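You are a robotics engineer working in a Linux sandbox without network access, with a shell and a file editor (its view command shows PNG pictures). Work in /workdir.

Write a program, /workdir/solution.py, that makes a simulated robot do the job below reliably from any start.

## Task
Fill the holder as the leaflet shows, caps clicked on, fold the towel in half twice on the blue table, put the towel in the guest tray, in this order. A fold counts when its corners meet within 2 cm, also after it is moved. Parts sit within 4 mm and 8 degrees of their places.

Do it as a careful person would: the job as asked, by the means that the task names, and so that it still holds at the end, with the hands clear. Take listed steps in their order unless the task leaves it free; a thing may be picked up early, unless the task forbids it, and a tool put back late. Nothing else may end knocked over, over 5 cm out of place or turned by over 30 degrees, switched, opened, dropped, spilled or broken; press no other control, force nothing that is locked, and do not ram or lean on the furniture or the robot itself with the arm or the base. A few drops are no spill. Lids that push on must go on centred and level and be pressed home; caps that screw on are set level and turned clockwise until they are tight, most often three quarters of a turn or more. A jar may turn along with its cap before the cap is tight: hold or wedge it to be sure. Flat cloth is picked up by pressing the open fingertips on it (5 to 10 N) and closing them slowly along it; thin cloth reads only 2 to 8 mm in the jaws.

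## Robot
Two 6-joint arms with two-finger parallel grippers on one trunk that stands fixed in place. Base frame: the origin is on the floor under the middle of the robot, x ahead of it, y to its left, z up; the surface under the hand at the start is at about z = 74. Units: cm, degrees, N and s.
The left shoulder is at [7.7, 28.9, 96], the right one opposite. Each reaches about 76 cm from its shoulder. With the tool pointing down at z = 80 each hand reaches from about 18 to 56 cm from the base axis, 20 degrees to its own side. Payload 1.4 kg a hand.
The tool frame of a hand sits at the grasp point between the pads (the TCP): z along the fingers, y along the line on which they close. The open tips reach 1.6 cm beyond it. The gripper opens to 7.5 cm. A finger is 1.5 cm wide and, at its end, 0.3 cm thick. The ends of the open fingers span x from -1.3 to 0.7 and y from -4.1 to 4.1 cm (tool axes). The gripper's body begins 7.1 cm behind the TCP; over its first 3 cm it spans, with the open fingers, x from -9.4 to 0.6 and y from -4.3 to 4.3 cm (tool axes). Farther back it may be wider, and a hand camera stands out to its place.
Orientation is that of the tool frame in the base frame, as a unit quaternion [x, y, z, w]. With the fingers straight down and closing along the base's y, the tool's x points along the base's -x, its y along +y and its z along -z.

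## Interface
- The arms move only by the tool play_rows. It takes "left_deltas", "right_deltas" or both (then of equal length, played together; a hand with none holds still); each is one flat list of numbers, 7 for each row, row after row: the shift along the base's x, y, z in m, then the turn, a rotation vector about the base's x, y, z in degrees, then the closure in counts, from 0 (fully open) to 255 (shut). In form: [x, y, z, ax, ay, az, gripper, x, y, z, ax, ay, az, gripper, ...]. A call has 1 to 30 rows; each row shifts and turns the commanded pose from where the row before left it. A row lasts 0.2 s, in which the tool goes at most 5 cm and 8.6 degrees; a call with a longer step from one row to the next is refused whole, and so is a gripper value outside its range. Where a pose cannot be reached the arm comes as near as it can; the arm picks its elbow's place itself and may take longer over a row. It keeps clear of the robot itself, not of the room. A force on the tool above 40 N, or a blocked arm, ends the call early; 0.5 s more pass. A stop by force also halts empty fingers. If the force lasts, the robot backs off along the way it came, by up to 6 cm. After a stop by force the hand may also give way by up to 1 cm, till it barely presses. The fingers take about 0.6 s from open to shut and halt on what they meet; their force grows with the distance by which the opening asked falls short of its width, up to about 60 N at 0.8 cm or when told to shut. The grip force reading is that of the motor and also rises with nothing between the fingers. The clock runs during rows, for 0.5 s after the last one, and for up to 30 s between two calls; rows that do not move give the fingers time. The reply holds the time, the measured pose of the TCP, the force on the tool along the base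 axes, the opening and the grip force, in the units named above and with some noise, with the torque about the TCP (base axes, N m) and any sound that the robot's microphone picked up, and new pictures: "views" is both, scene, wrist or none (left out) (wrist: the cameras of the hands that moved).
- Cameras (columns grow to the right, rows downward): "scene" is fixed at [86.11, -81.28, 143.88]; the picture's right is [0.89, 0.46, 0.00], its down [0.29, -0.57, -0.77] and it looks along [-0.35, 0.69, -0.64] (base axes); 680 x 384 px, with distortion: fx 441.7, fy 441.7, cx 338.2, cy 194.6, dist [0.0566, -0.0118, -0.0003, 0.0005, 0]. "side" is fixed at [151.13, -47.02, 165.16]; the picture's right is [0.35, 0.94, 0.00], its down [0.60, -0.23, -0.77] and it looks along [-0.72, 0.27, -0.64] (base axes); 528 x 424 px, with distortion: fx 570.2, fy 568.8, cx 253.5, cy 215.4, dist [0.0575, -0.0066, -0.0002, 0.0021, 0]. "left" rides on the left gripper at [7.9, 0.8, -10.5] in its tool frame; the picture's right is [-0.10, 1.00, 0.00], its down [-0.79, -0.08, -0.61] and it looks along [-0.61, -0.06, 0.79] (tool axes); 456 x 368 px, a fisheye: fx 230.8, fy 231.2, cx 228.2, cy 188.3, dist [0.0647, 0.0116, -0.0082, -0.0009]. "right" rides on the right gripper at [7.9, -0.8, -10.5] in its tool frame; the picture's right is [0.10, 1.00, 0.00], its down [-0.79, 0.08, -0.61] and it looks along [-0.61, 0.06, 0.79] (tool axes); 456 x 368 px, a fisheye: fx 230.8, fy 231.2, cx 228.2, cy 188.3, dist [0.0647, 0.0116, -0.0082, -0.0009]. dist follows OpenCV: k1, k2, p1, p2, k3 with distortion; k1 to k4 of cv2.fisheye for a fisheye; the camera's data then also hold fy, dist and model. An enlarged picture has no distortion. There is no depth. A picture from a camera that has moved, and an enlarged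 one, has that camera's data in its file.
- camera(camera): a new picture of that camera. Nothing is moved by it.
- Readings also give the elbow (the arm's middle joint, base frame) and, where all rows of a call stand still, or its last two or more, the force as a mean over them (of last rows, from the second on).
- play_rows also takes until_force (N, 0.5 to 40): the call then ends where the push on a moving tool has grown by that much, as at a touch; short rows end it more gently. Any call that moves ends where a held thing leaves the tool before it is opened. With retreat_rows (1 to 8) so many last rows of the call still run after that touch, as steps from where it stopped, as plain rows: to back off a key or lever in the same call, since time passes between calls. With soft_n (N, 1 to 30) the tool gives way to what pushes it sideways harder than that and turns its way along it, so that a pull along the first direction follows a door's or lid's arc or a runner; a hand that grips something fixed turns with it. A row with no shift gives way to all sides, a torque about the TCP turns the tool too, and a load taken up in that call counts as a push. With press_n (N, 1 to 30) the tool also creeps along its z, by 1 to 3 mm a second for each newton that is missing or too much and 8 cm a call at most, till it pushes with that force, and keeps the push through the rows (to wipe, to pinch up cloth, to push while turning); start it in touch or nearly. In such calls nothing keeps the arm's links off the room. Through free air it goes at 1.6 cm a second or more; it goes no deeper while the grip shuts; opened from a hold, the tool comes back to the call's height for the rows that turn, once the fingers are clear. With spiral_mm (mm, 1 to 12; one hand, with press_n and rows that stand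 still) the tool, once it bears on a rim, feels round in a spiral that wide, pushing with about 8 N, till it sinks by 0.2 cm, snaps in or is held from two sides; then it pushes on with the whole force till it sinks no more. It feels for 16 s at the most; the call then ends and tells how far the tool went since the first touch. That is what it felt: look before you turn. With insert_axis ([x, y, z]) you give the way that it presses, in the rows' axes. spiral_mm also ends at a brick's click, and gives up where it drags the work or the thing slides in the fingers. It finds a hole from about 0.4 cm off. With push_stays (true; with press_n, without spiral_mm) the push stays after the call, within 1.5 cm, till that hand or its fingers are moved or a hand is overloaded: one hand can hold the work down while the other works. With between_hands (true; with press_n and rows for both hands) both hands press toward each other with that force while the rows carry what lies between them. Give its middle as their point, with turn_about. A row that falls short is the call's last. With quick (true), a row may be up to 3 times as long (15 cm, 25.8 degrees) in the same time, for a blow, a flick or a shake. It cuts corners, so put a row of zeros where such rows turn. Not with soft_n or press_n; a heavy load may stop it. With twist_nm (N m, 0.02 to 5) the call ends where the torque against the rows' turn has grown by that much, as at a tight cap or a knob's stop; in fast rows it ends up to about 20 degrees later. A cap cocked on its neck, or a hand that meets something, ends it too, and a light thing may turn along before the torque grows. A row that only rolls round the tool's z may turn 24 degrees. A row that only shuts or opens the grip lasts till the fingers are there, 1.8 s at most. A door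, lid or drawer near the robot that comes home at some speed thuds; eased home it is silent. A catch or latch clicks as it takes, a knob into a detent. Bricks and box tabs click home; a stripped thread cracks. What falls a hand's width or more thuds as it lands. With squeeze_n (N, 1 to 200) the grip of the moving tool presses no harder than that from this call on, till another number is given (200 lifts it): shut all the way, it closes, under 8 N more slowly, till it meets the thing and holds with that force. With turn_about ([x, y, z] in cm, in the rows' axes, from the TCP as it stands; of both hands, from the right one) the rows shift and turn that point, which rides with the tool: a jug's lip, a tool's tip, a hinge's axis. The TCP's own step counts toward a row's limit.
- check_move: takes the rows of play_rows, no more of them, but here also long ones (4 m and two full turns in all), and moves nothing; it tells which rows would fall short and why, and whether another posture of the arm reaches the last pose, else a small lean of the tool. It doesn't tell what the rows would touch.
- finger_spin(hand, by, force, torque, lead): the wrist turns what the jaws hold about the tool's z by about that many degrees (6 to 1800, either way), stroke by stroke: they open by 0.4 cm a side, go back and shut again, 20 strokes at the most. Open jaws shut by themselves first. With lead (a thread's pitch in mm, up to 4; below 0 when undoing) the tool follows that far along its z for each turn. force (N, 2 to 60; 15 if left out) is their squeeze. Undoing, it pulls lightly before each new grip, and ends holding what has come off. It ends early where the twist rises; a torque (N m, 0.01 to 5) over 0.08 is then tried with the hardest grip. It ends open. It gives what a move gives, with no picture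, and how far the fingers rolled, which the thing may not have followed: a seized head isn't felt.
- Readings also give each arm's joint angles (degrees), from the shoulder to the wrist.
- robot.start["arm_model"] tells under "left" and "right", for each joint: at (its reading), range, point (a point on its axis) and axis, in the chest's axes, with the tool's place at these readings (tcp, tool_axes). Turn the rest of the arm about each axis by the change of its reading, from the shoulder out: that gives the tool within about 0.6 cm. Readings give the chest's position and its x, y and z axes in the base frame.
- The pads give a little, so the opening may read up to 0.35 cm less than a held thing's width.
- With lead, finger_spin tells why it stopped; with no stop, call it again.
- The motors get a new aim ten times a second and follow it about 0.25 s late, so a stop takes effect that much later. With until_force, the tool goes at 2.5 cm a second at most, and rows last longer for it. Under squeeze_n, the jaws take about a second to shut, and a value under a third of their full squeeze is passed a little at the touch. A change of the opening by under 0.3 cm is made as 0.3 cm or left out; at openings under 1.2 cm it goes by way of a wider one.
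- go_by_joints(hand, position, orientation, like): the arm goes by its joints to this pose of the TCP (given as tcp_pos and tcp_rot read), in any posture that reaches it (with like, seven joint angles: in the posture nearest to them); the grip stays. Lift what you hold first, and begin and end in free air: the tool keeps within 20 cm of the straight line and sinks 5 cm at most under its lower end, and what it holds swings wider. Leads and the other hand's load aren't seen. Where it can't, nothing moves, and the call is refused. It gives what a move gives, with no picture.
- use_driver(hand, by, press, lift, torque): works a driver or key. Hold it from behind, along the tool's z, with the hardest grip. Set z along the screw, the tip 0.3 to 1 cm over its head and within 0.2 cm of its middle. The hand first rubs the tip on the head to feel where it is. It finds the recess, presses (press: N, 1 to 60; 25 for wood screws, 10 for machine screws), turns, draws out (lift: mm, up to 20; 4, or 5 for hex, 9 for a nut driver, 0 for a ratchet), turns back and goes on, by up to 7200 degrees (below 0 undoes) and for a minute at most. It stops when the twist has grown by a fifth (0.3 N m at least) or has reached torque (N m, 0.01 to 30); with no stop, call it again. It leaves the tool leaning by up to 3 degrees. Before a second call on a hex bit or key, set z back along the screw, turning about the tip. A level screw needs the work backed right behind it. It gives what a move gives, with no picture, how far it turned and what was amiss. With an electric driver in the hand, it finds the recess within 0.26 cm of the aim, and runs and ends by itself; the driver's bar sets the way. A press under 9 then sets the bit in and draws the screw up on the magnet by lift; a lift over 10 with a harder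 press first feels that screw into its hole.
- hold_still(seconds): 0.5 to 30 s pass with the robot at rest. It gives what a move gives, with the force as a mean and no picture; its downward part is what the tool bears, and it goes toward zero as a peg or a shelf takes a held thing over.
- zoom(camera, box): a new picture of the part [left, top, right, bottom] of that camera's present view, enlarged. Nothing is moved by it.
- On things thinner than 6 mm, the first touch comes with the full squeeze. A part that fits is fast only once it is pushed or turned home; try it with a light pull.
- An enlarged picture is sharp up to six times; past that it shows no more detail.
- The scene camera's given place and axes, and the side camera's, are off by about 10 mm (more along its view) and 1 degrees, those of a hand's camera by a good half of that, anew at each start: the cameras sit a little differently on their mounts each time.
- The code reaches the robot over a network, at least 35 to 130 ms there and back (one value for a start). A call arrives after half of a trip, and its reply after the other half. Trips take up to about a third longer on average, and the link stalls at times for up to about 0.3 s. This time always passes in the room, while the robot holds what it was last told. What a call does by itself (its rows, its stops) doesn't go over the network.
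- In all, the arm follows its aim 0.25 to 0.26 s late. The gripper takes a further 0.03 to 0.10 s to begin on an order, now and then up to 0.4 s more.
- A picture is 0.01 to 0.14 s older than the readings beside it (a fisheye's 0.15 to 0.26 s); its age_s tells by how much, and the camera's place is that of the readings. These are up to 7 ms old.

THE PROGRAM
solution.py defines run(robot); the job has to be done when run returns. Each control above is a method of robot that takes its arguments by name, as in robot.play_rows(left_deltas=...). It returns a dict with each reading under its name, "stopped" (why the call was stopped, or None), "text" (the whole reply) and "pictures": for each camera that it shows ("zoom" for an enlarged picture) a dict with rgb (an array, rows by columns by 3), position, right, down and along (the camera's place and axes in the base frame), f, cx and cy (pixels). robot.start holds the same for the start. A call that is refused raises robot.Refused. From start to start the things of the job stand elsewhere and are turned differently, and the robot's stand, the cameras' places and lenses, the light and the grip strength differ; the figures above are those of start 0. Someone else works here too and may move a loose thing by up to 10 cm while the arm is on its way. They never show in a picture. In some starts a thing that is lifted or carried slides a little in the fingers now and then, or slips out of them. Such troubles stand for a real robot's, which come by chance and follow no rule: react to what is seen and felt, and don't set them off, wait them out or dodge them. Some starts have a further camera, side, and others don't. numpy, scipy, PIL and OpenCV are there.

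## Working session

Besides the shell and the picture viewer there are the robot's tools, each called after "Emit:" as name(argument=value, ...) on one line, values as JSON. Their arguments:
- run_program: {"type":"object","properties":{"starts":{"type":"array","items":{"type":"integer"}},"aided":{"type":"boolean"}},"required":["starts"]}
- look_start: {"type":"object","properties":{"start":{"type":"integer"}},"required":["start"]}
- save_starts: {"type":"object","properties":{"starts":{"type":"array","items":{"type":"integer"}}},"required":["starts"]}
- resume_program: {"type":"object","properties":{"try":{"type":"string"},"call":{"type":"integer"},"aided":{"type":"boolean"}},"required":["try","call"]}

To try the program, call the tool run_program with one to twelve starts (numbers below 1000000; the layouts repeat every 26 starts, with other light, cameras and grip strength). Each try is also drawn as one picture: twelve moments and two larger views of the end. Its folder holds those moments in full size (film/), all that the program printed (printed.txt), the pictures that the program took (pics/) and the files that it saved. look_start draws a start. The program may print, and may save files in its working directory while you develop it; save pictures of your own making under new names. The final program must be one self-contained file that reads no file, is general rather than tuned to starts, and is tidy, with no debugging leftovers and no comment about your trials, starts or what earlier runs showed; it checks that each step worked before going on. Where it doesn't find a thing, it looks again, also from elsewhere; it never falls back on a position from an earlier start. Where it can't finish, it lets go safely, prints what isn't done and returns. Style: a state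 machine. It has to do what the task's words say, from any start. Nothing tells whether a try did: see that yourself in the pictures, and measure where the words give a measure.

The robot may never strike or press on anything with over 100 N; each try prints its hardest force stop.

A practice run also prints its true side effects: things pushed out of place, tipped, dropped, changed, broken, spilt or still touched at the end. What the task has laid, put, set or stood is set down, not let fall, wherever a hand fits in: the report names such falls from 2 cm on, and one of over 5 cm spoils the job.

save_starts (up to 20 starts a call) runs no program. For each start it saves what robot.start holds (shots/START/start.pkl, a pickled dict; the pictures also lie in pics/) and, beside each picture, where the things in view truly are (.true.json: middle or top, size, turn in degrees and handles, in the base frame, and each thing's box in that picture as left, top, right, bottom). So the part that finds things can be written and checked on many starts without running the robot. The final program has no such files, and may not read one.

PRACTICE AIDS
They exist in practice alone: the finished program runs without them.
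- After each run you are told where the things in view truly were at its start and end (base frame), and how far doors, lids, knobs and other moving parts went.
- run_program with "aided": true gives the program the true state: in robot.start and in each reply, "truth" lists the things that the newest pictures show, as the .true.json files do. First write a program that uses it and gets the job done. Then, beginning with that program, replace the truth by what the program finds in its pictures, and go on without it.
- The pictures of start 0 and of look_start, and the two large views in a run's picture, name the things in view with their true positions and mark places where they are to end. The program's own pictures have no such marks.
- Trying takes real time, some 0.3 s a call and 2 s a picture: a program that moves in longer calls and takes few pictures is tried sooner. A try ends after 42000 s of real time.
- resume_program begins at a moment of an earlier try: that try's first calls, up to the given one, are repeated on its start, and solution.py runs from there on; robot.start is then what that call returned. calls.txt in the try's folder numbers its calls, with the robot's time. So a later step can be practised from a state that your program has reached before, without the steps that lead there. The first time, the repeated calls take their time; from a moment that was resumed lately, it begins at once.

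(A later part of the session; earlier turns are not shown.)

```bash
cd /workdir && cat src/j_job.py
```

```text
# ---------------------------------------------------------------------------------------------
# The state machine
# ---------------------------------------------------------------------------------------------

class Job:
    def __init__(self, robot):
        self.link, self.scene = Link(robot), Scene()
        self.arms = self.left, self.right = [Arm(hand, self.link, self.scene) for hand in HANDS]
        self.left.other, self.right.other = self.right, self.left
        self.way = self.missing = None
        self.troubles = self.searches = self.folds = self.refolds = 0
        self.towel = self.tips = self.ends = self.open_side = self.laid_at = None
        self.spread_site = self.fold_site = None
        self.unfoldings, self.shifted = [], False
        self.chance = np.random.default_rng(0)

    def survey(self):
        scene, pictures = self.scene, self.link.readings['pictures']
        views = []
        for camera in ('side', 'scene'):
            if camera in pictures:
                views.append(scene.view(camera, pictures[camera]))
                scene.observe(views[-1])
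        views += [arm.take_in(pictures[arm.hand]) for arm in self.arms]
        scene.find_fixtures(views)
        for arm in (self.right, self.left):
            arm.other.park()
            feet = np.array([scene.foot(thing) for thing in scene.things if thing.support > 0.45])
            holder = place(scene.holder)
            targets = [feet.mean(0), holder, (feet.mean(0) + holder) / 2] * 2
            if arm is self.right:
                targets = [holder, carry(scene.holder, [20, -12, 0]), (feet.mean(0) + holder) / 2] * 2
            views += [view for view in (look_at(arm, target) for target in targets) if view]
        scene.find_fixtures(views)
        return 'choose'

    def target(self, kind):
        """Where a thing of this kind goes next, and the bottle that a cap would go on."""
        if kind != CAP:
            return self.scene.hole(kind), None
        bottle = next(bottle for bottle in map(self.scene.seated, BOTTLES[3::-1]) if not bottle.capped)
        return self.scene.foot(bottle) + CAP_SEAT * UP, bottle

    def choose(self):
        """Bottles first, then caps; the far end of the holder before the near one."""
        scene = self.scene
        wanted = [kind for kind in BOTTLES[::-1] if not scene.seated(kind)]
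        if not wanted and all(scene.seated(kind).capped for kind in BOTTLES[:4]):
            return 'inspect'
        self.missing = next((kind for kind in wanted or [CAP] if not scene.loose(kind)), None)
        if self.missing is not None:
            return 'search'
        ways = [plan_carry(self.arms, thing, *self.target(kind)) for kind in wanted or [CAP] for thing in scene.loose(kind)]
        ways = [way for way in ways if way]
        if not ways:
            raise Trouble('there is no way to grip the things that are left')
        self.way = min(ways, key=lambda way: way.cost - 3 * way.thing.kind + 4 * way.thing.failures)
        return 'pick'

    def search(self):
        self.searches += 1
        target = self.scene.place_to_search(self.missing)
        if (target is None or self.searches > 10) and self.missing == CAP and not self.shifted:
            return 'shift_towel'
        if target is None or self.searches > 50:
            return 'give_up'
        look_with_either(self.arms, target, 0.3)
        return 'choose'

    def pick(self):
        self.way.thing.failures += 1
        pick_up(self.way)
        return 'put'

    def put(self):
        if not self.way.final:
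            set_down(self.way)
        elif self.way.thing.kind == CAP:
            press_cap(self.way, self.target(CAP)[1])
        else:
            seat_bottle(self.way)
        return 'choose'

    def recover(self):
        """After trouble: find out what the hands still hold, get clear of the work and look."""
        holding = [arm for arm in self.arms if holds_cloth(arm)]
        if holding:
            put_down(holding)
        for arm in self.arms:
            if arm.load and arm.gap < width_of(arm.load.kind) - 0.9:
                self.scene.lose(arm.load, load_foot(arm))
                arm.load = None
            if arm.load and self.way.snapped:
                self.target(CAP)[1].capped = True
                let_go(arm)
            arm.rise()
            if arm.load:
                return 'replan'
        return 'choose' if self.scene.sought else 'view_towel'

    def replan(self):
        """The hand still holds its load: it tries once more, then sets the thing down to grip it anew."""
        way, arm = self.way, self.way.arm
        check_load(arm)
        target, bottle = self.target(arm.load.kind)
        held = {(arm, way.slant): (0, way.pick)}
        again = cheapest_carry(way.thing, held, target, grasp_options([arm], arm.load.kind, target, 1.0, [bottle]), True)
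        if again is None or way.setbacks:
            again = relay([arm], way.thing, held) or relay([arm], way.thing, held, None, 90) or again
        if again is None:
            raise Trouble(f'there is no place for the {NAMES[arm.load.kind]}')
        self.way, again.setbacks = again, way.setbacks + 1
        return 'put'

    def look_at_towel(self):
        scene = self.scene
        around = self.towel.middle if self.towel else scene.heap.mean(0) if len(scene.heap) else spot_towel(self.arms)
        around, self.laid_at = at_height(around, TABLE_Z) if self.laid_at is None else self.laid_at, None
        self.towel = survey_towel(self.arms, around, 2 ** self.folds)
        return self.towel

    def best_tips(self):
        """The towel's tips, those first that are most like corners; chance keeps a vain try from repeating."""
        return sorted(self.tips, key=lambda tip: self.chance.normal(0, 0.1) - tip.likeness - norm(tip.point - self.towel.middle) / 25)

    def shift_towel(self):
        """A cap that is nowhere to be seen may lie under the towel."""
        scene, towel = self.scene, self.look_at_towel()
        self.tips = towel.tips()
        lanes = carry(sites(scene, 28, 16)[0], [(8, 9, 0), (8, -9, 0)])
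        lanes = lanes[np.argsort(abs(norm(lanes.mean(1) - towel.middle) - 30) + abs(scene.inset(lanes) - 19).max(1))[:3]]
        shake_out(plan_shake(self.arms, self.best_tips(), lanes), towel)
        self.shifted, self.laid_at = True, lanes[0].mean(0)
        scene.find_heap(self.look_at_towel().views + fixed_views(self.link, scene))
        scene.search_anew(CAP, towel.middle)
        return 'choose'

    def inspect(self):
        """Looks whether the holder is filled as it should be; from then on only the towel and the tray matter."""
        scene = self.scene
        views = [view for kind in (ORANGE, PINK) for view in look_with_either(self.arms, scene.hole(kind) + 4 * UP, 0.5)]
        for bottle in map(scene.seated, BOTTLES):
            if scene.absent(views, bottle):
                scene.lose(bottle, scene.foot(bottle))
                return 'choose'
        scene.things, scene.sought = [thing for thing in scene.things if thing.seated], ()
        self.troubles = 0
        look_at_tray(self.arms)
        return 'view_towel'

    def view_towel(self):
        """Judges from the towel's outline how far the folding has got. An untidy towel is opened and folded again."""
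        towel = self.look_at_towel()
        if self.scene.tray_moved(towel.views) or self.fold_site is None:
            self.spread_site, self.fold_site = spreading_site(self.arms), folding_site(self.arms)
        if self.folds:
            near_side, depth, length = towel.box(self.open_side)
            self.ends = Corner.pair(near_side, length)[::self.fold_site[1]]
            in_tray = self.scene.within_tray(towel.points).min() > -2
            leeway = 1.5 + in_tray + 0.5 * self.refolds
            neat = abs(depth - SHORT / 2 - 0.9) < leeway and towel.area > 0.8 * depth * length
            if neat and self.folds == 2 and abs(length - LONG / 2 - 0.5) < leeway:
                return 'finish' if in_tray else 'stow'
            if neat and abs(length - LONG - 0.7) < leeway:
                self.folds = 1
                return 'fold_across'
            self.refolds += 1
        self.folds, self.tips = 0, towel.tips()
        return 'fold_lengthwise' if len(self.unfoldings) < 12 else 'give_up'

    def shake_out(self):
        site, depth = self.spread_site
        self.unfoldings.append('shake')
        shake_out(plan_shake(self.arms, self.best_tips(), [carry(site, [(depth / 2, 24, 0), (depth / 2, -24, 0)])]), self.towel)
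        self.laid_at = carry(site, [depth / 2, 0, 0])
        return 'view_towel'

    def spread_out(self):
        site, depth = self.spread_site
        pairs = [(self.towel.promise(*pair) + self.chance.normal(0, 0.05), pair) for pair in combinations(self.tips, 2)
                 if norm(pair[0].point - pair[1].point) > SHORT + 3]
        plans = (plan_spread(self.arms, pair, site) for promise, pair in sorted(pairs, key=lambda rated: -rated[0]) if promise > 0.4)
        courses = next(filter(None, plans), None) if 'shake' in self.unfoldings[-4:] else None
        if courses is None:
            return 'shake_out'
        self.unfoldings.append('spread')
        spread_out(courses, self.towel, site, depth)
        self.laid_at = carry(site, [depth / 2, 0, 0])
        return 'view_towel'

    def fold_lengthwise(self):
        site = self.fold_site[0]
        worth_trying = self.towel.area > 0.6 * LONG * SHORT and self.unfoldings[-3:] != ['fold'] * 3
        plan = plan_fold(self.arms, self.towel, self.best_tips(), site) if worth_trying else None
        if plan is None:
            return 'spread_out'
        self.unfoldings.append('fold')
        edge = fold_lengthwise(*plan, site)
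        if edge is None:
            lay_out(self.arms, *self.spread_site)
            self.laid_at = carry(self.spread_site[0], [SHORT / 2, 0, 0])
        else:
            self.folds, self.open_side, self.laid_at = 1, azimuth(edge[:3, 0]), carry(edge, [SHORT / 4, 0, 0])
        return 'view_towel'

    def fold_across(self):
        fold_across(self.arms, *self.ends)
        self.folds, self.laid_at = 2, carry(self.ends[1].pose, [SHORT / 4, -self.ends[1].side * LONG / 4, 0])
        return 'view_towel'

    def stow(self):
        corner = self.ends[1]
        look_at_tray(self.arms)
        arm, stance = take_stack(self.arms, corner)
        self.open_side = lay_stack(arm, corner.side, stance)
        self.laid_at = place(self.scene.tray) + 0.8 * UP
        return 'view_towel'

    def finish(self):
        self.withdraw()
        print('Done: the holder is filled and the folded towel lies in the tray.')

    def give_up(self):
        self.withdraw()
        for kind in BOTTLES:
            bottle = self.scene.seated(kind)
            if bottle is None:
                print(f'Not done: the {NAMES[kind]} is not in the holder.')
            if kind != PURPLE and not (bottle and bottle.capped):
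                print(f'Not done: the {NAMES[kind]} has no cap on.')
        print(f'Not done: the towel does not lie folded in the tray; {self.folds} of its 2 folds are made.')

    def withdraw(self):
        """Sets down what the hands still hold and takes them away from the work."""
        for arm in self.arms:
            try:
                if arm.load or holds_cloth(arm):
                    put_down([arm])
                arm.park()
            except Trouble as trouble:
                print(f'The {arm.hand} arm stays where it is: {trouble}.')

    STATES = ('survey', 'choose', 'search', 'pick', 'put', 'recover', 'replan', 'shift_towel', 'inspect', 'view_towel',
              'shake_out', 'spread_out', 'fold_lengthwise', 'fold_across', 'stow', 'finish', 'give_up')

    def work(self, state):
        """Runs the states, each of which names the next one."""
        while state in self.STATES:
            try:
                state = getattr(self, state)()
            except Trouble as trouble:
                print(f'Setback in {state}: {trouble}.')
                self.troubles += 1
                state = 'recover' if self.troubles < 10 else 'give_up'


def run(robot):
    Job(robot).work('survey')
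```

```bash
cd /workdir && cat src/g_towel.py src/h_strokes.py
```

```text
# ---------------------------------------------------------------------------------------------
# Seeing the towel
# ---------------------------------------------------------------------------------------------

LONG, SHORT = 39.5, 26.0
DIAGONAL = np.hypot(LONG, SHORT)
LAYER = 0.7
CELL = 0.25
# The least score of a corner that lies flat.
FLAT = 0.68
BANDS = np.array([0.15, 0.45, 0.9])


def disc(radius):
    return cv2.getStructuringElement(cv2.MORPH_ELLIPSE, (2 * round(radius / CELL) + 1,) * 2)


def corner_plan(side):
    """A square tip of cloth on the bare table, with a white stripe that runs beside its short edge."""
    def band(sign):
        return np.r_[grid(np.arange(1, 7.5), sign * BANDS), grid(-sign * BANDS, [-1, -2, -3, -4, -8.5, -9.5])]

    plan = [(np.array([[0.5, -0.5], [0.5, -1], [1, -0.5]]), {YELLOW: 0.1, TABLE: -0.1}),
            (band(-1), {YELLOW: 0.35, TABLE: -0.35}), (band(1), {YELLOW: -0.35, TABLE: 0.35}),
            (grid([0.9, 1.8, 2.7, 3.6], -np.linspace(4.4, 7.9, 8)), {WHITE: 0.6, OTHER: 0.6, TABLE: -0.3})]
    return [(points * (1, side), worth) for points, worth in plan]


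class Corner:
    """A corner that lies flat. Its x runs along the short edge; side is 1 if the cloth lies right of that."""

    def __init__(self, pose, side, score=0.0):
        self.pose, self.side, self.score = pose, side, score
        self.point, self.heading = place(pose), azimuth(pose[..., :3, 0])

    @classmethod
    def pair(cls, middle, length=LONG):
        """The left and the right end of an edge."""
        return [cls(middle @ shift([0, side * length / 2, 0]), side) for side in (1, -1)]

    def points_to(self, point):
        """By how many degrees its long edge misses a point."""
        return abs(wrap(azimuth(point - self.point) - self.heading + 90 * self.side))

    def frames(self, stroke):
        """Frames for the fingertips from rows of: way along the short edge, way outward, height and lean."""
        return self.pose[..., None, :, :] @ shift(stroke[:, :3] * (1, self.side, 1)) @ turn(0, -self.side * stroke[:, 3])

    def fitted(self, views, layers=1, reach=2.5, swing=12):
        z, template = TABLE_Z + LAYER * (layers - 0.5), corner_plan(self.side)
        plan, _ = match_plan(views, z, template, self.point, reach, self.heading + np.arange(-swing, swing + 1, 4), 0.3)
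        plan, score = match_plan(views, z, template, plan, 0.5, plan[2] + np.arange(-4, 5), 0.1)
        return Corner(flat_pose(*plan), self.side, score)


def edge_between(left, right):
    """The middle of the edge between two corners, with x square to it."""
    return flat_pose(*(left.point + right.point)[:2] / 2, azimuth(left.point - right.point) - 90)


class Tip:
    """A place where the towel's outline juts out: perhaps one of its corners."""

    def __init__(self, footprint, point, fill):
        self.point, self.fill = at_height(point, TABLE_Z), fill
        self.outward = azimuth(point - footprint.points[norm(footprint.points - point) < 5].mean(0))
        guesses = [Corner(flat_pose(*point[:2], self.outward - 135 * side), side) for side in (1, -1)]
        self.corner = max((guess.fitted(footprint.views, 1, 1.5, 20) for guess in guesses), key=lambda corner: corner.score)
        self.striped = footprint.stripe(self.corner, 6.0)

    @property
    def flat(self):
        return self.corner.score > FLAT and self.striped > 0.6 and self.fill > 0.25

    @property
    def likeness(self):
        """How much it looks like a corner, from 0 to 1."""
        return 1.0 if self.flat else np.clip((0.4 - self.fill) * 4, 0, 0.6) + 0.2 * max(self.striped, 0)


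class Footprint:
    """The towel from above, as the part of a plane that all pictures show covered by it."""

    def __init__(self, views, around, z):
        axis = np.arange(-45, 45, CELL)
        self.views, self.cells = views, grid(axis + around[0], axis + around[1], [z]).reshape(len(axis), len(axis), 3)
        labels = np.array([view.label_at(self.cells) for view in views])
        sights, bare = (labels < DARK).sum(0), np.isin(labels, (TABLE, BROWN)).any(0)
        yellow = ((labels == YELLOW).sum(0) > 0.4 * sights) & ~bare
        yellow = cv2.morphologyEx(yellow.astype(np.uint8), cv2.MORPH_OPEN, disc(0.25))
        cloth = cv2.morphologyEx(yellow, cv2.MORPH_CLOSE, disc(2.0)) & ~bare
        count, parts, stats, _ = cv2.connectedComponentsWithStats(cloth)
        self.mask = ndimage.binary_fill_holes(parts == (1 + stats[1:, 4].argmax() if count > 1 else -1))
        self.white = np.isin(labels, (WHITE, OTHER)).sum(0) > 0.4 * sights
        self.points = self.cells[self.mask]
        self.area = len(self.points) * CELL ** 2
        self.hidden = self.cells[(cv2.dilate(self.mask.astype(np.uint8), disc(1.5)) > 0) & (sights == 0)]

    @property
    def middle(self):
        return at_height(self.points.mean(0), TABLE_Z)

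    def tips(self):
        fills = cv2.filter2D(self.mask.astype(np.float32), -1, disc(4) / disc(4).sum())
        outline = max(cv2.findContours(self.mask.astype(np.uint8), cv2.RETR_EXTERNAL, cv2.CHAIN_APPROX_NONE)[0], key=len)
        columns, rows = outline[:, 0].T
        fills = ndimage.gaussian_filter1d(fills[rows, columns], 1.5, mode='wrap')
        jutting = (fills == ndimage.minimum_filter1d(fills, 25, mode='wrap')) & (fills < 0.42)
        return [Tip(self, point, fill) for point, fill in zip(self.cells[rows, columns][jutting], fills[jutting])]

    def box(self, heading):
        """The tightest rectangle round it: the middle of its near side, its depth and its length."""
        frames = turn(2, heading + np.arange(-44, 45, 0.5))
        local = carry(inverse(frames), self.points[::3] * (1, 1, 0))
        low, high = local.min(1), local.max(1)
        best = (high - low)[:, :2].prod(1).argmin()
        near = frames[best] @ shift([low[best, 0], (low[best, 1] + high[best, 1]) / 2, TABLE_Z])
        return near, *(high - low)[best, :2]

    def still_there(self, view):
        core = self.cells[cv2.erode(self.mask.astype(np.uint8), disc(1.0)) > 0]
        labels = view.label_at(core)
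        return np.sum(labels == TABLE) < 0.05 * np.sum(labels < DARK) + 100

    def stripe(self, corner, distance):
        """How plainly a white stripe meets a corner's long edge at about this distance from it."""
        aside = np.arange(-4, 4.1, 0.4)
        lines = carry(corner.pose, grid(np.arange(-4, 9, CELL), -corner.side * (distance + aside), [0]))
        index = tuple(np.round((lines - self.cells[0, 0])[:, :2] / CELL).astype(int).clip(0, len(self.cells) - 1).T)
        cloth, white = (layer[index].reshape(-1, len(aside)) for layer in (self.mask, self.white))
        inward = np.cumsum(cloth, 0) * CELL
        whiteness = (cloth & white & (inward > 0.5) & (inward <= 4.5)).sum(0) * CELL / 4
        return whiteness[abs(aside) < 1.7].max() - np.median(whiteness)

    def promise(self, *tips):
        """How well the towel is likely to hang from two tips: best from the ends of a long edge that lies on top."""
        span = norm(tips[0].point - tips[1].point)
        value = (min(span, 44) - 38) / 10 + (tips[0].likeness + tips[1].likeness) / 2
        for tip, other in (tips, tips[::-1]):
            if tip.flat and tip.corner.points_to(other.point) < 18 and span < LONG + 1.5:
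                side = tip.corner.side
                edge = Corner(flat_pose(*tip.point[:2], azimuth(other.point - tip.point) + 90 * side), side)
                return value + (1.5 * other.likeness if self.stripe(edge, LONG / 2 - 0.5) > 0.6 else -0.6)
        return value


def survey_towel(arms, around, layers):
    """Looks down on the towel from two places, and again wherever its outline is hidden."""
    aside = arms[0].scene.table[:3, 0] * (9 if layers < 4 else 3)
    views, targets = [], [around - aside, around + aside]
    for _ in range(3):
        for target in targets:
            views += look_with_either(arms, target, 0.0, 2.0)
        footprint = Footprint(views or fixed_views(arms[0].link, arms[0].scene), around, around[2] + LAYER * layers / 2)
        if footprint.area < 100:
            around, views = spot_towel(arms), []
            targets = [around - aside, around + aside]
        elif len(footprint.hidden) * CELL ** 2 > 12:
            targets = footprint.hidden[np.argsort(footprint.hidden @ aside)[[0, -1]]]
        else:
            break
    if footprint.area < 100:
        raise Trouble('the towel is not to be seen')
    return footprint


def fixed_views(link, scene):
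    return [scene.view(camera, link.call('camera', camera=camera)['pictures'][camera])
            for camera in ('side', 'scene') if camera in scene.blues]


def look_at_tray(arms):
    scene = arms[0].scene
    views = look_with_either(arms, place(scene.tray), 0.0, 2.0) + fixed_views(arms[0].link, scene)
    if not scene.find_tray(views, place(scene.tray), 14):
        raise Trouble('the tray is not to be seen')


def spot_towel(arms):
    """Where the fixed cameras show the towel."""
    link, scene = arms[0].link, arms[0].scene
    footprint = Footprint(fixed_views(link, scene), carry(scene.holder, [0, -15, 0]), TABLE_Z + 1)
    if footprint.area < 20:
        raise Trouble('the towel is not to be seen')
    return footprint.middle


# ---------------------------------------------------------------------------------------------
# Planning the ways of the towel
# ---------------------------------------------------------------------------------------------

NIP = np.array([0.2, 0.0, 1.6])
TILTS = np.arange(-25, 76, 7.5)
SWIVELS_ON_CLOTH = np.arange(-60, 61, 20)
LEANS = np.array([-20, -10, 0, 12, 24, 36, 48])
# Degrees by which the hand's stance may stray: while the cloth lies, while it bends and while it hangs.
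FIRM, EASY, FREE = 5, 20, 35
DEAR = 10


class EdgeGrip:
    """A pinch across a short edge: one fingertip stays on the cloth, the other sweeps the hem up against it."""

    CLEAR = 1.2

    def __init__(self, layers, along, opening, leans):
        self.layers, self.along, self.opening, self.leans = layers, along, opening, leans
        self.hem = opening - self.CLEAR
        self.start = np.array([[1.5, -1, 10, leans[0], EASY], [along, -self.hem, 0, leans[1], FIRM]])


def stroke(along, outward, height, lean, give):
    """A way for the fingertips in the axes of a corner."""
    return np.stack(np.broadcast_arrays(along, outward, height, lean, give), -1).astype(float)


def drawn(sunk, drag, scale):
    """How far the hand has gone ahead once it has sunk so far: it first draws the hanging end straight."""
    return np.maximum(sunk, 0) + drag * (1 - np.exp(-np.maximum(sunk + 1, 0) / scale))


def first_fold_strokes(grip):
    """Peeling the towel up, laying its lower half away from the robot, and bringing the upper half back."""
    sunk, angles = np.array([-3, -1, 0, 1, 2.5, 5, 8, 12]), np.radians([90, 70, 50, 35, 20, 0])
    radius = 12.6 - grip.along
    peel = stroke(grip.along + np.array([1, 4]), -grip.hem, [6, 14], 14, [EASY, FREE])
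    lay = stroke(drawn(sunk, 3, 2) - 3.5, 0, SHORT - grip.along - sunk, 10, FREE)
    arc = stroke(12.6 - radius * np.cos(angles), 0, 1.7 + 0.9 * radius * np.sin(angles), 10, [EASY] * 5 + [FIRM])
    return np.r_[grip.start, peel], np.r_[lay, arc]


def second_fold_stroke(grip):
    """A look at the strip's other end, the pinch, and an arc to that end."""
    angles, radius = np.radians(np.arange(18, 181, 18)), LONG / 2 - grip.hem + 0.2
    shares = (1 - np.cos(angles)) / 2
    arc = stroke(grip.along + 0.4 * shares, -grip.hem - 2 * radius * shares, 2.6 * shares + 0.8 * radius * np.sin(angles),
                 np.linspace(grip.leans[1], 5, 10), [EASY] * 9 + [15])
    return np.r_[[(1.5, 3 - LONG, 11, 10, EASY)], grip.start, arc]


def carry_strokes(grip):
    """Lifting the stack by its corners, and laying it down with the crease first."""
    sunk = np.array([-4, 0, 1.5, 3.5, 6, 10, 14, 17.7])
    ahead = 0.85 * drawn(sunk, 4.7, 4)
    lift = stroke(grip.along, -grip.hem - np.array([1, 4, 9, 13]), [5, 11, 17, 23], grip.leans[1], [10, 15, EASY, EASY])
    lay = stroke(grip.along, ahead - ahead[-1] - 3.5, 19 - sunk, np.linspace(35, grip.leans[1], 8), [EASY] + [8] * 6 + [FIRM])
    return np.r_[grip.start, lift], lay


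SHEET_GRIP = EdgeGrip(1, 1.6, 3.5, (10, 16))
STRIP_GRIP = EdgeGrip(2, 6.5, 5.0, (14, 22))
STACK_GRIP = EdgeGrip(4, 5.0, 7.0, (20, 28))
PEEL, FIRST_FOLD = first_fold_strokes(SHEET_GRIP)
SECOND_FOLD = second_fold_stroke(STRIP_GRIP)
LIFT_STACK, LAY_STACK = carry_strokes(STACK_GRIP)


def effort(arm, poses, opening):
    """How awkward poses are for an arm: without end where they are out of reach or something is in the way."""
    angles, slack = arm.reach(poses)
    cost, near = np.full(slack.shape, np.inf), slack > 1
    centres, radii = arm.balls(angles[near], opening)
    over_table = np.where(radii > 1.3, centres[..., 2] - TABLE_Z - 1.5, 9)
    room = (np.minimum(arm.scene.gap(centres, hollow=True), over_table) - radii) * np.where(radii < 0.7, 2.5, 1)
    room = np.minimum(room.min(-1), arm.body_room(angles[near], opening))
    cost[near] = np.where(room > 0.3, 8 / np.minimum(slack[near], 16) + 1 / np.clip(room, 0.3, 3), np.inf)
    return cost


class Course:
    """An arm's way through frames for its fingertips, priced for each stance (tilt) of the hand.

    At each frame the hand may tilt and swivel from that stance by about the degrees given, and lean more or less.
    """

    def __init__(self, arm, frames, give, opening, swivels=(0,), leans=(0,)):
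        stances, choices = grid([0], TILTS), grid(swivels, TILTS, leans)
        holds = turn(0, -choices[:, 2]) @ tool_pose(0 * UP, *choices[:, :2].T) @ shift(-NIP)
        self.options = frames[..., None, :, :] @ holds
        straying = (norm(stances[:, None] - choices[:, :2]) / np.reshape(give, (-1, 1, 1))) ** 2 + (choices[:, 2] / 30) ** 2
        cost = effort(arm, self.options, opening)[..., None, :] + straying
        self.picks, cost = cost.argmin(-1), cost.min(-1)
        self.costs = cost.mean(-2) + 0.3 * cost.max(-2) + abs(TILTS - 10) / 40
        self.arm, self.cost = arm, self.costs.min(-1)

    @classmethod
    def along(cls, arm, opening, *parts, **freedom):
        """The course for strokes, each given with its corner."""
        frames = np.concatenate([corner.frames(rows) for corner, rows in parts], -3)
        return cls(arm, frames, np.concatenate([rows[:, 4] for _, rows in parts]), opening, **freedom)

    def poses(self, stance=None):
        stance = self.costs.argmin() if stance is None else stance
        if np.isinf(self.costs[stance]):
            raise Trouble(f'the {self.arm.hand} arm has no way with the towel')
        return self.options[np.arange(len(self.options)), self.picks[:, stance]]


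def apart(courses):
    """The least distance between the two arms along their courses."""
    (left, left_radii), (right, right_radii) = (course.arm.balls(course.arm.reach(course.poses())[0], 3.5) for course in courses)
    return (norm(left[:, :, None] - right[:, None]) - left_radii[:, None] - right_radii).min()


def sites(scene, length, depth):
    """Free rectangles on the table, as the middles of their near sides, and the room round them."""
    along, inset, yaw = grid(np.arange(-33, 25, 3), np.arange(2.5, 17, 1.5), [-16, -8, 0, 8, 16]).T
    along = along + carry(inverse(scene.table), place(scene.holder))[0]
    frames = scene.table @ shift(np.c_[along, inset, 0 * yaw]) @ turn(2, 90 + yaw)
    cloth = carry(frames, grid(np.linspace(0, depth, 6), np.linspace(-0.5, 0.5, 13) * length, [1]))
    room = np.minimum(scene.gap(cloth), scene.inset(cloth)).min(-1)
    return frames[room > 1.5], room[room > 1.5]


class Berth:
    """An arm's ways of laying a stack in the tray: with its corners at either end, and a little askew if need be."""

    def __init__(self, arm, side):
        end, skew, aside, along = grid([0, 180], [0, -10, 10], [0, -1.2, 1.2], [0, -1.5, 1.5]).T
        frames = (arm.scene.tray @ turn(2, end) @ shift(np.c_[aside, along, 0 * end]) @ turn(2, skew)
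                  @ shift([-SHORT / 4 - 0.7, side * LONG / 4, 0]))
        fits = skew * aside == 0
        self.courses = [Course.along(arm, 4, (Corner(frame, side), LAY_STACK), leans=side * LEANS) for frame in frames[fits]]
        costs = np.array([course.costs for course in self.courses]) + (abs(skew) / 8 + abs(aside) / 2 + abs(along) / 3)[fits, None]
        self.picks, self.costs = costs.argmin(0), costs.min(0)

    def poses(self, stance):
        return self.courses[self.picks[stance]].poses(stance)


def folding_site(arms):
    """Where the strip's open side should lie so that all that follows is in reach, and the side of its flap."""
    frames, room = sites(arms[0].scene, LONG + 2, SHORT / 2 + 0.5)
    first = 12 / np.minimum(room, 6) + sum(Course.along(arm, SHEET_GRIP.opening, (corner, FIRST_FOLD[[0, 7, -1]])).cost
                                           for arm, corner in zip(arms, Corner.pair(frames, LONG - 2)))
    frames, first = frames[np.isfinite(first)], first[np.isfinite(first)]
    ends, plans = Corner.pair(frames), []
    for flap, end in (ends, ends[::-1]):
        berths = {arm: Berth(arm, end.side).costs for arm in arms}
        carries = [(Course.along(arm, STACK_GRIP.opening, (end, LIFT_STACK[[1, -1]])).costs + berth).min(-1)
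                   for arm, berth in berths.items() if np.isfinite(berth).any()]
        cost = first + np.min(carries, 0, initial=np.inf)
        for index in np.argsort(cost)[:min(40, np.isfinite(cost).sum())]:
            flip = (Corner(flap.pose[index], flap.side), SECOND_FOLD[::2])
            second = min(Course.along(arm, STRIP_GRIP.opening, flip).cost for arm in arms)
            plans.append((cost[index] + second, index, flap.side))
    cost, index, side = min(plans, default=(np.inf, 0, 0))
    if np.isinf(cost):
        raise Trouble('there is no place to fold the towel')
    return frames[index], side


def spreading_stroke(height, depth):
    """Laying the towel from two hands, away from the robot, with its lower edge drawn flat."""
    sunk = np.r_[-2, 0, 1.5, np.linspace(4, height - 3.5, 4)]
    return stroke(np.minimum(drawn(sunk, 5, 2) - 5, depth - 2), 0, height - 2 - sunk, 0, FREE)


def spreading_site(arms):
    """The place where the towel can be laid out deepest with its near corners easy to pinch, and that depth."""
    best = (np.inf, None, 0)
    for depth in (25, 22, 19, 16):
        frames, room = sites(arms[0].scene, LONG + 4, depth)
        cost = 6 / np.minimum(room, 4) - depth / 2.5
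        for arm, corner in zip(arms, Corner.pair(frames, LONG - 2)):
            rows = spreading_stroke(29, depth)[::3]
            cost = cost + Course(arm, corner.frames(rows), FREE, 3.5, SWIVELS_ON_CLOTH[1::2]).cost
            cost = cost + Course.along(arm, SHEET_GRIP.opening, (corner, PEEL[1:2] - [(2, 0, 0, 0, 0), (-4, 0, 0, 0, 0)])).cost
        if len(cost) and cost.min() < best[0]:
            best = (cost.min(), frames[cost.argmin()], depth)
    if best[1] is None:
        raise Trouble('there is no place to spread the towel')
    return best[1:]


def feasible(courses):
    return all(course.cost < DEAR for course in courses) and apart(courses) > 2


def plan_fold(arms, footprint, tips, site):
    """Both arms' courses for the first fold and the corners they start from, if a long edge lies flat."""
    for pair in permutations([tip for tip in tips if tip.flat], 2):
        left, right = corners = [tip.corner for tip in pair]
        facing = max(left.points_to(right.point), right.points_to(left.point)) < 30
        if left.side > right.side and facing and footprint.promise(*pair) > 2:
            courses = [Course.along(arm, SHEET_GRIP.opening, (corner, PEEL), (end, FIRST_FOLD))
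                       for arm, corner, end in zip(arms, corners, Corner.pair(site, LONG - 4))]
            if feasible(courses):
                return courses, corners
    return None


def course_from(arm, tip, frames, give):
    """The easiest course that begins with a pinch at a tip of the towel and goes on through these frames."""
    ways = [(STRIP_GRIP, tip.point - STRIP_GRIP.hem * level(tip.outward), tip.outward + swing, 1 + abs(swing) / 25)
            for swing in (0, -25, 25, -50, 50)]
    if tip.flat:
        ways.append((SHEET_GRIP, place(tip.corner.frames(SHEET_GRIP.start)[1]), tip.corner.heading + 90 * tip.corner.side, 0))
    courses = []
    for grip, nip, outward, price in ways:
        side = 1 if wrap(outward - azimuth(frames[0, :3, 0])) > 0 else -1
        hem = Corner(flat_pose(*nip[:2], outward - 90 * side) @ shift([-grip.along, side * grip.hem, 0]), side)
        pinches = raised(hem.frames(grip.start)[1], np.array([0, 4, 10.5]))
        course = Course(arm, np.r_[pinches, frames], [FIRM, 10, EASY] + [give] * len(frames), grip.opening + 2, SWIVELS_ON_CLOTH)
        course.grip, course.hem, course.cost = grip, hem, course.cost + price
        courses.append(course)
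    return min(courses, key=lambda course: course.cost)


def plan_spread(arms, tips, site):
    """Both arms' courses from a pinch at two tips of the towel to where it hangs over the site."""
    tips = sorted(tips, key=lambda tip: -tip.point @ site[:3, 1])
    middles = raised(between(edge_between(*tips), site @ shift([-5, 0, 0]), [0.1, 0.3, 0.55, 0.8, 1]),
                     np.array([17, 23, 27, 29, 29]))
    ends = Corner.pair(middles, norm(tips[0].point - tips[1].point) - 8)
    courses = [course_from(arm, tip, end.pose, FREE) for arm, tip, end in zip(arms, tips, ends)]
    return courses if feasible(courses) else None


def shaking_course(arm, tip, start, end):
    """From a pinch up to where the towel hangs free, and down a slope that lays it out."""
    shares = np.array([(0.1, 0.1, 0.45), (0.3, 0.3, 0.68), (0.65, 0.65, 0.88), (1, 1, 1)])
    nip = tip.point - 3 * level(tip.outward)
    points = np.r_[nip + (start - nip) * shares, np.linspace(start, end, 7)[1:]]
    return course_from(arm, tip, shift(points) @ turn(2, arm.heading_to(points)), 60)


def plan_shake(arms, tips, lanes):
    """The easiest course that hangs the towel from one of its tips, the first if it can be, and lays it in a lane."""
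    for tip in tips:
        for height in (48, 43, 38):
            course = min((shaking_course(arm, tip, start + height * UP, end + 2 * UP)
                          for arm in arms for lane in lanes for start, end in (lane, lane[::-1])), key=lambda course: course.cost)
            if course.cost < DEAR:
                return course
    raise Trouble('no tip of the towel is within reach')
```

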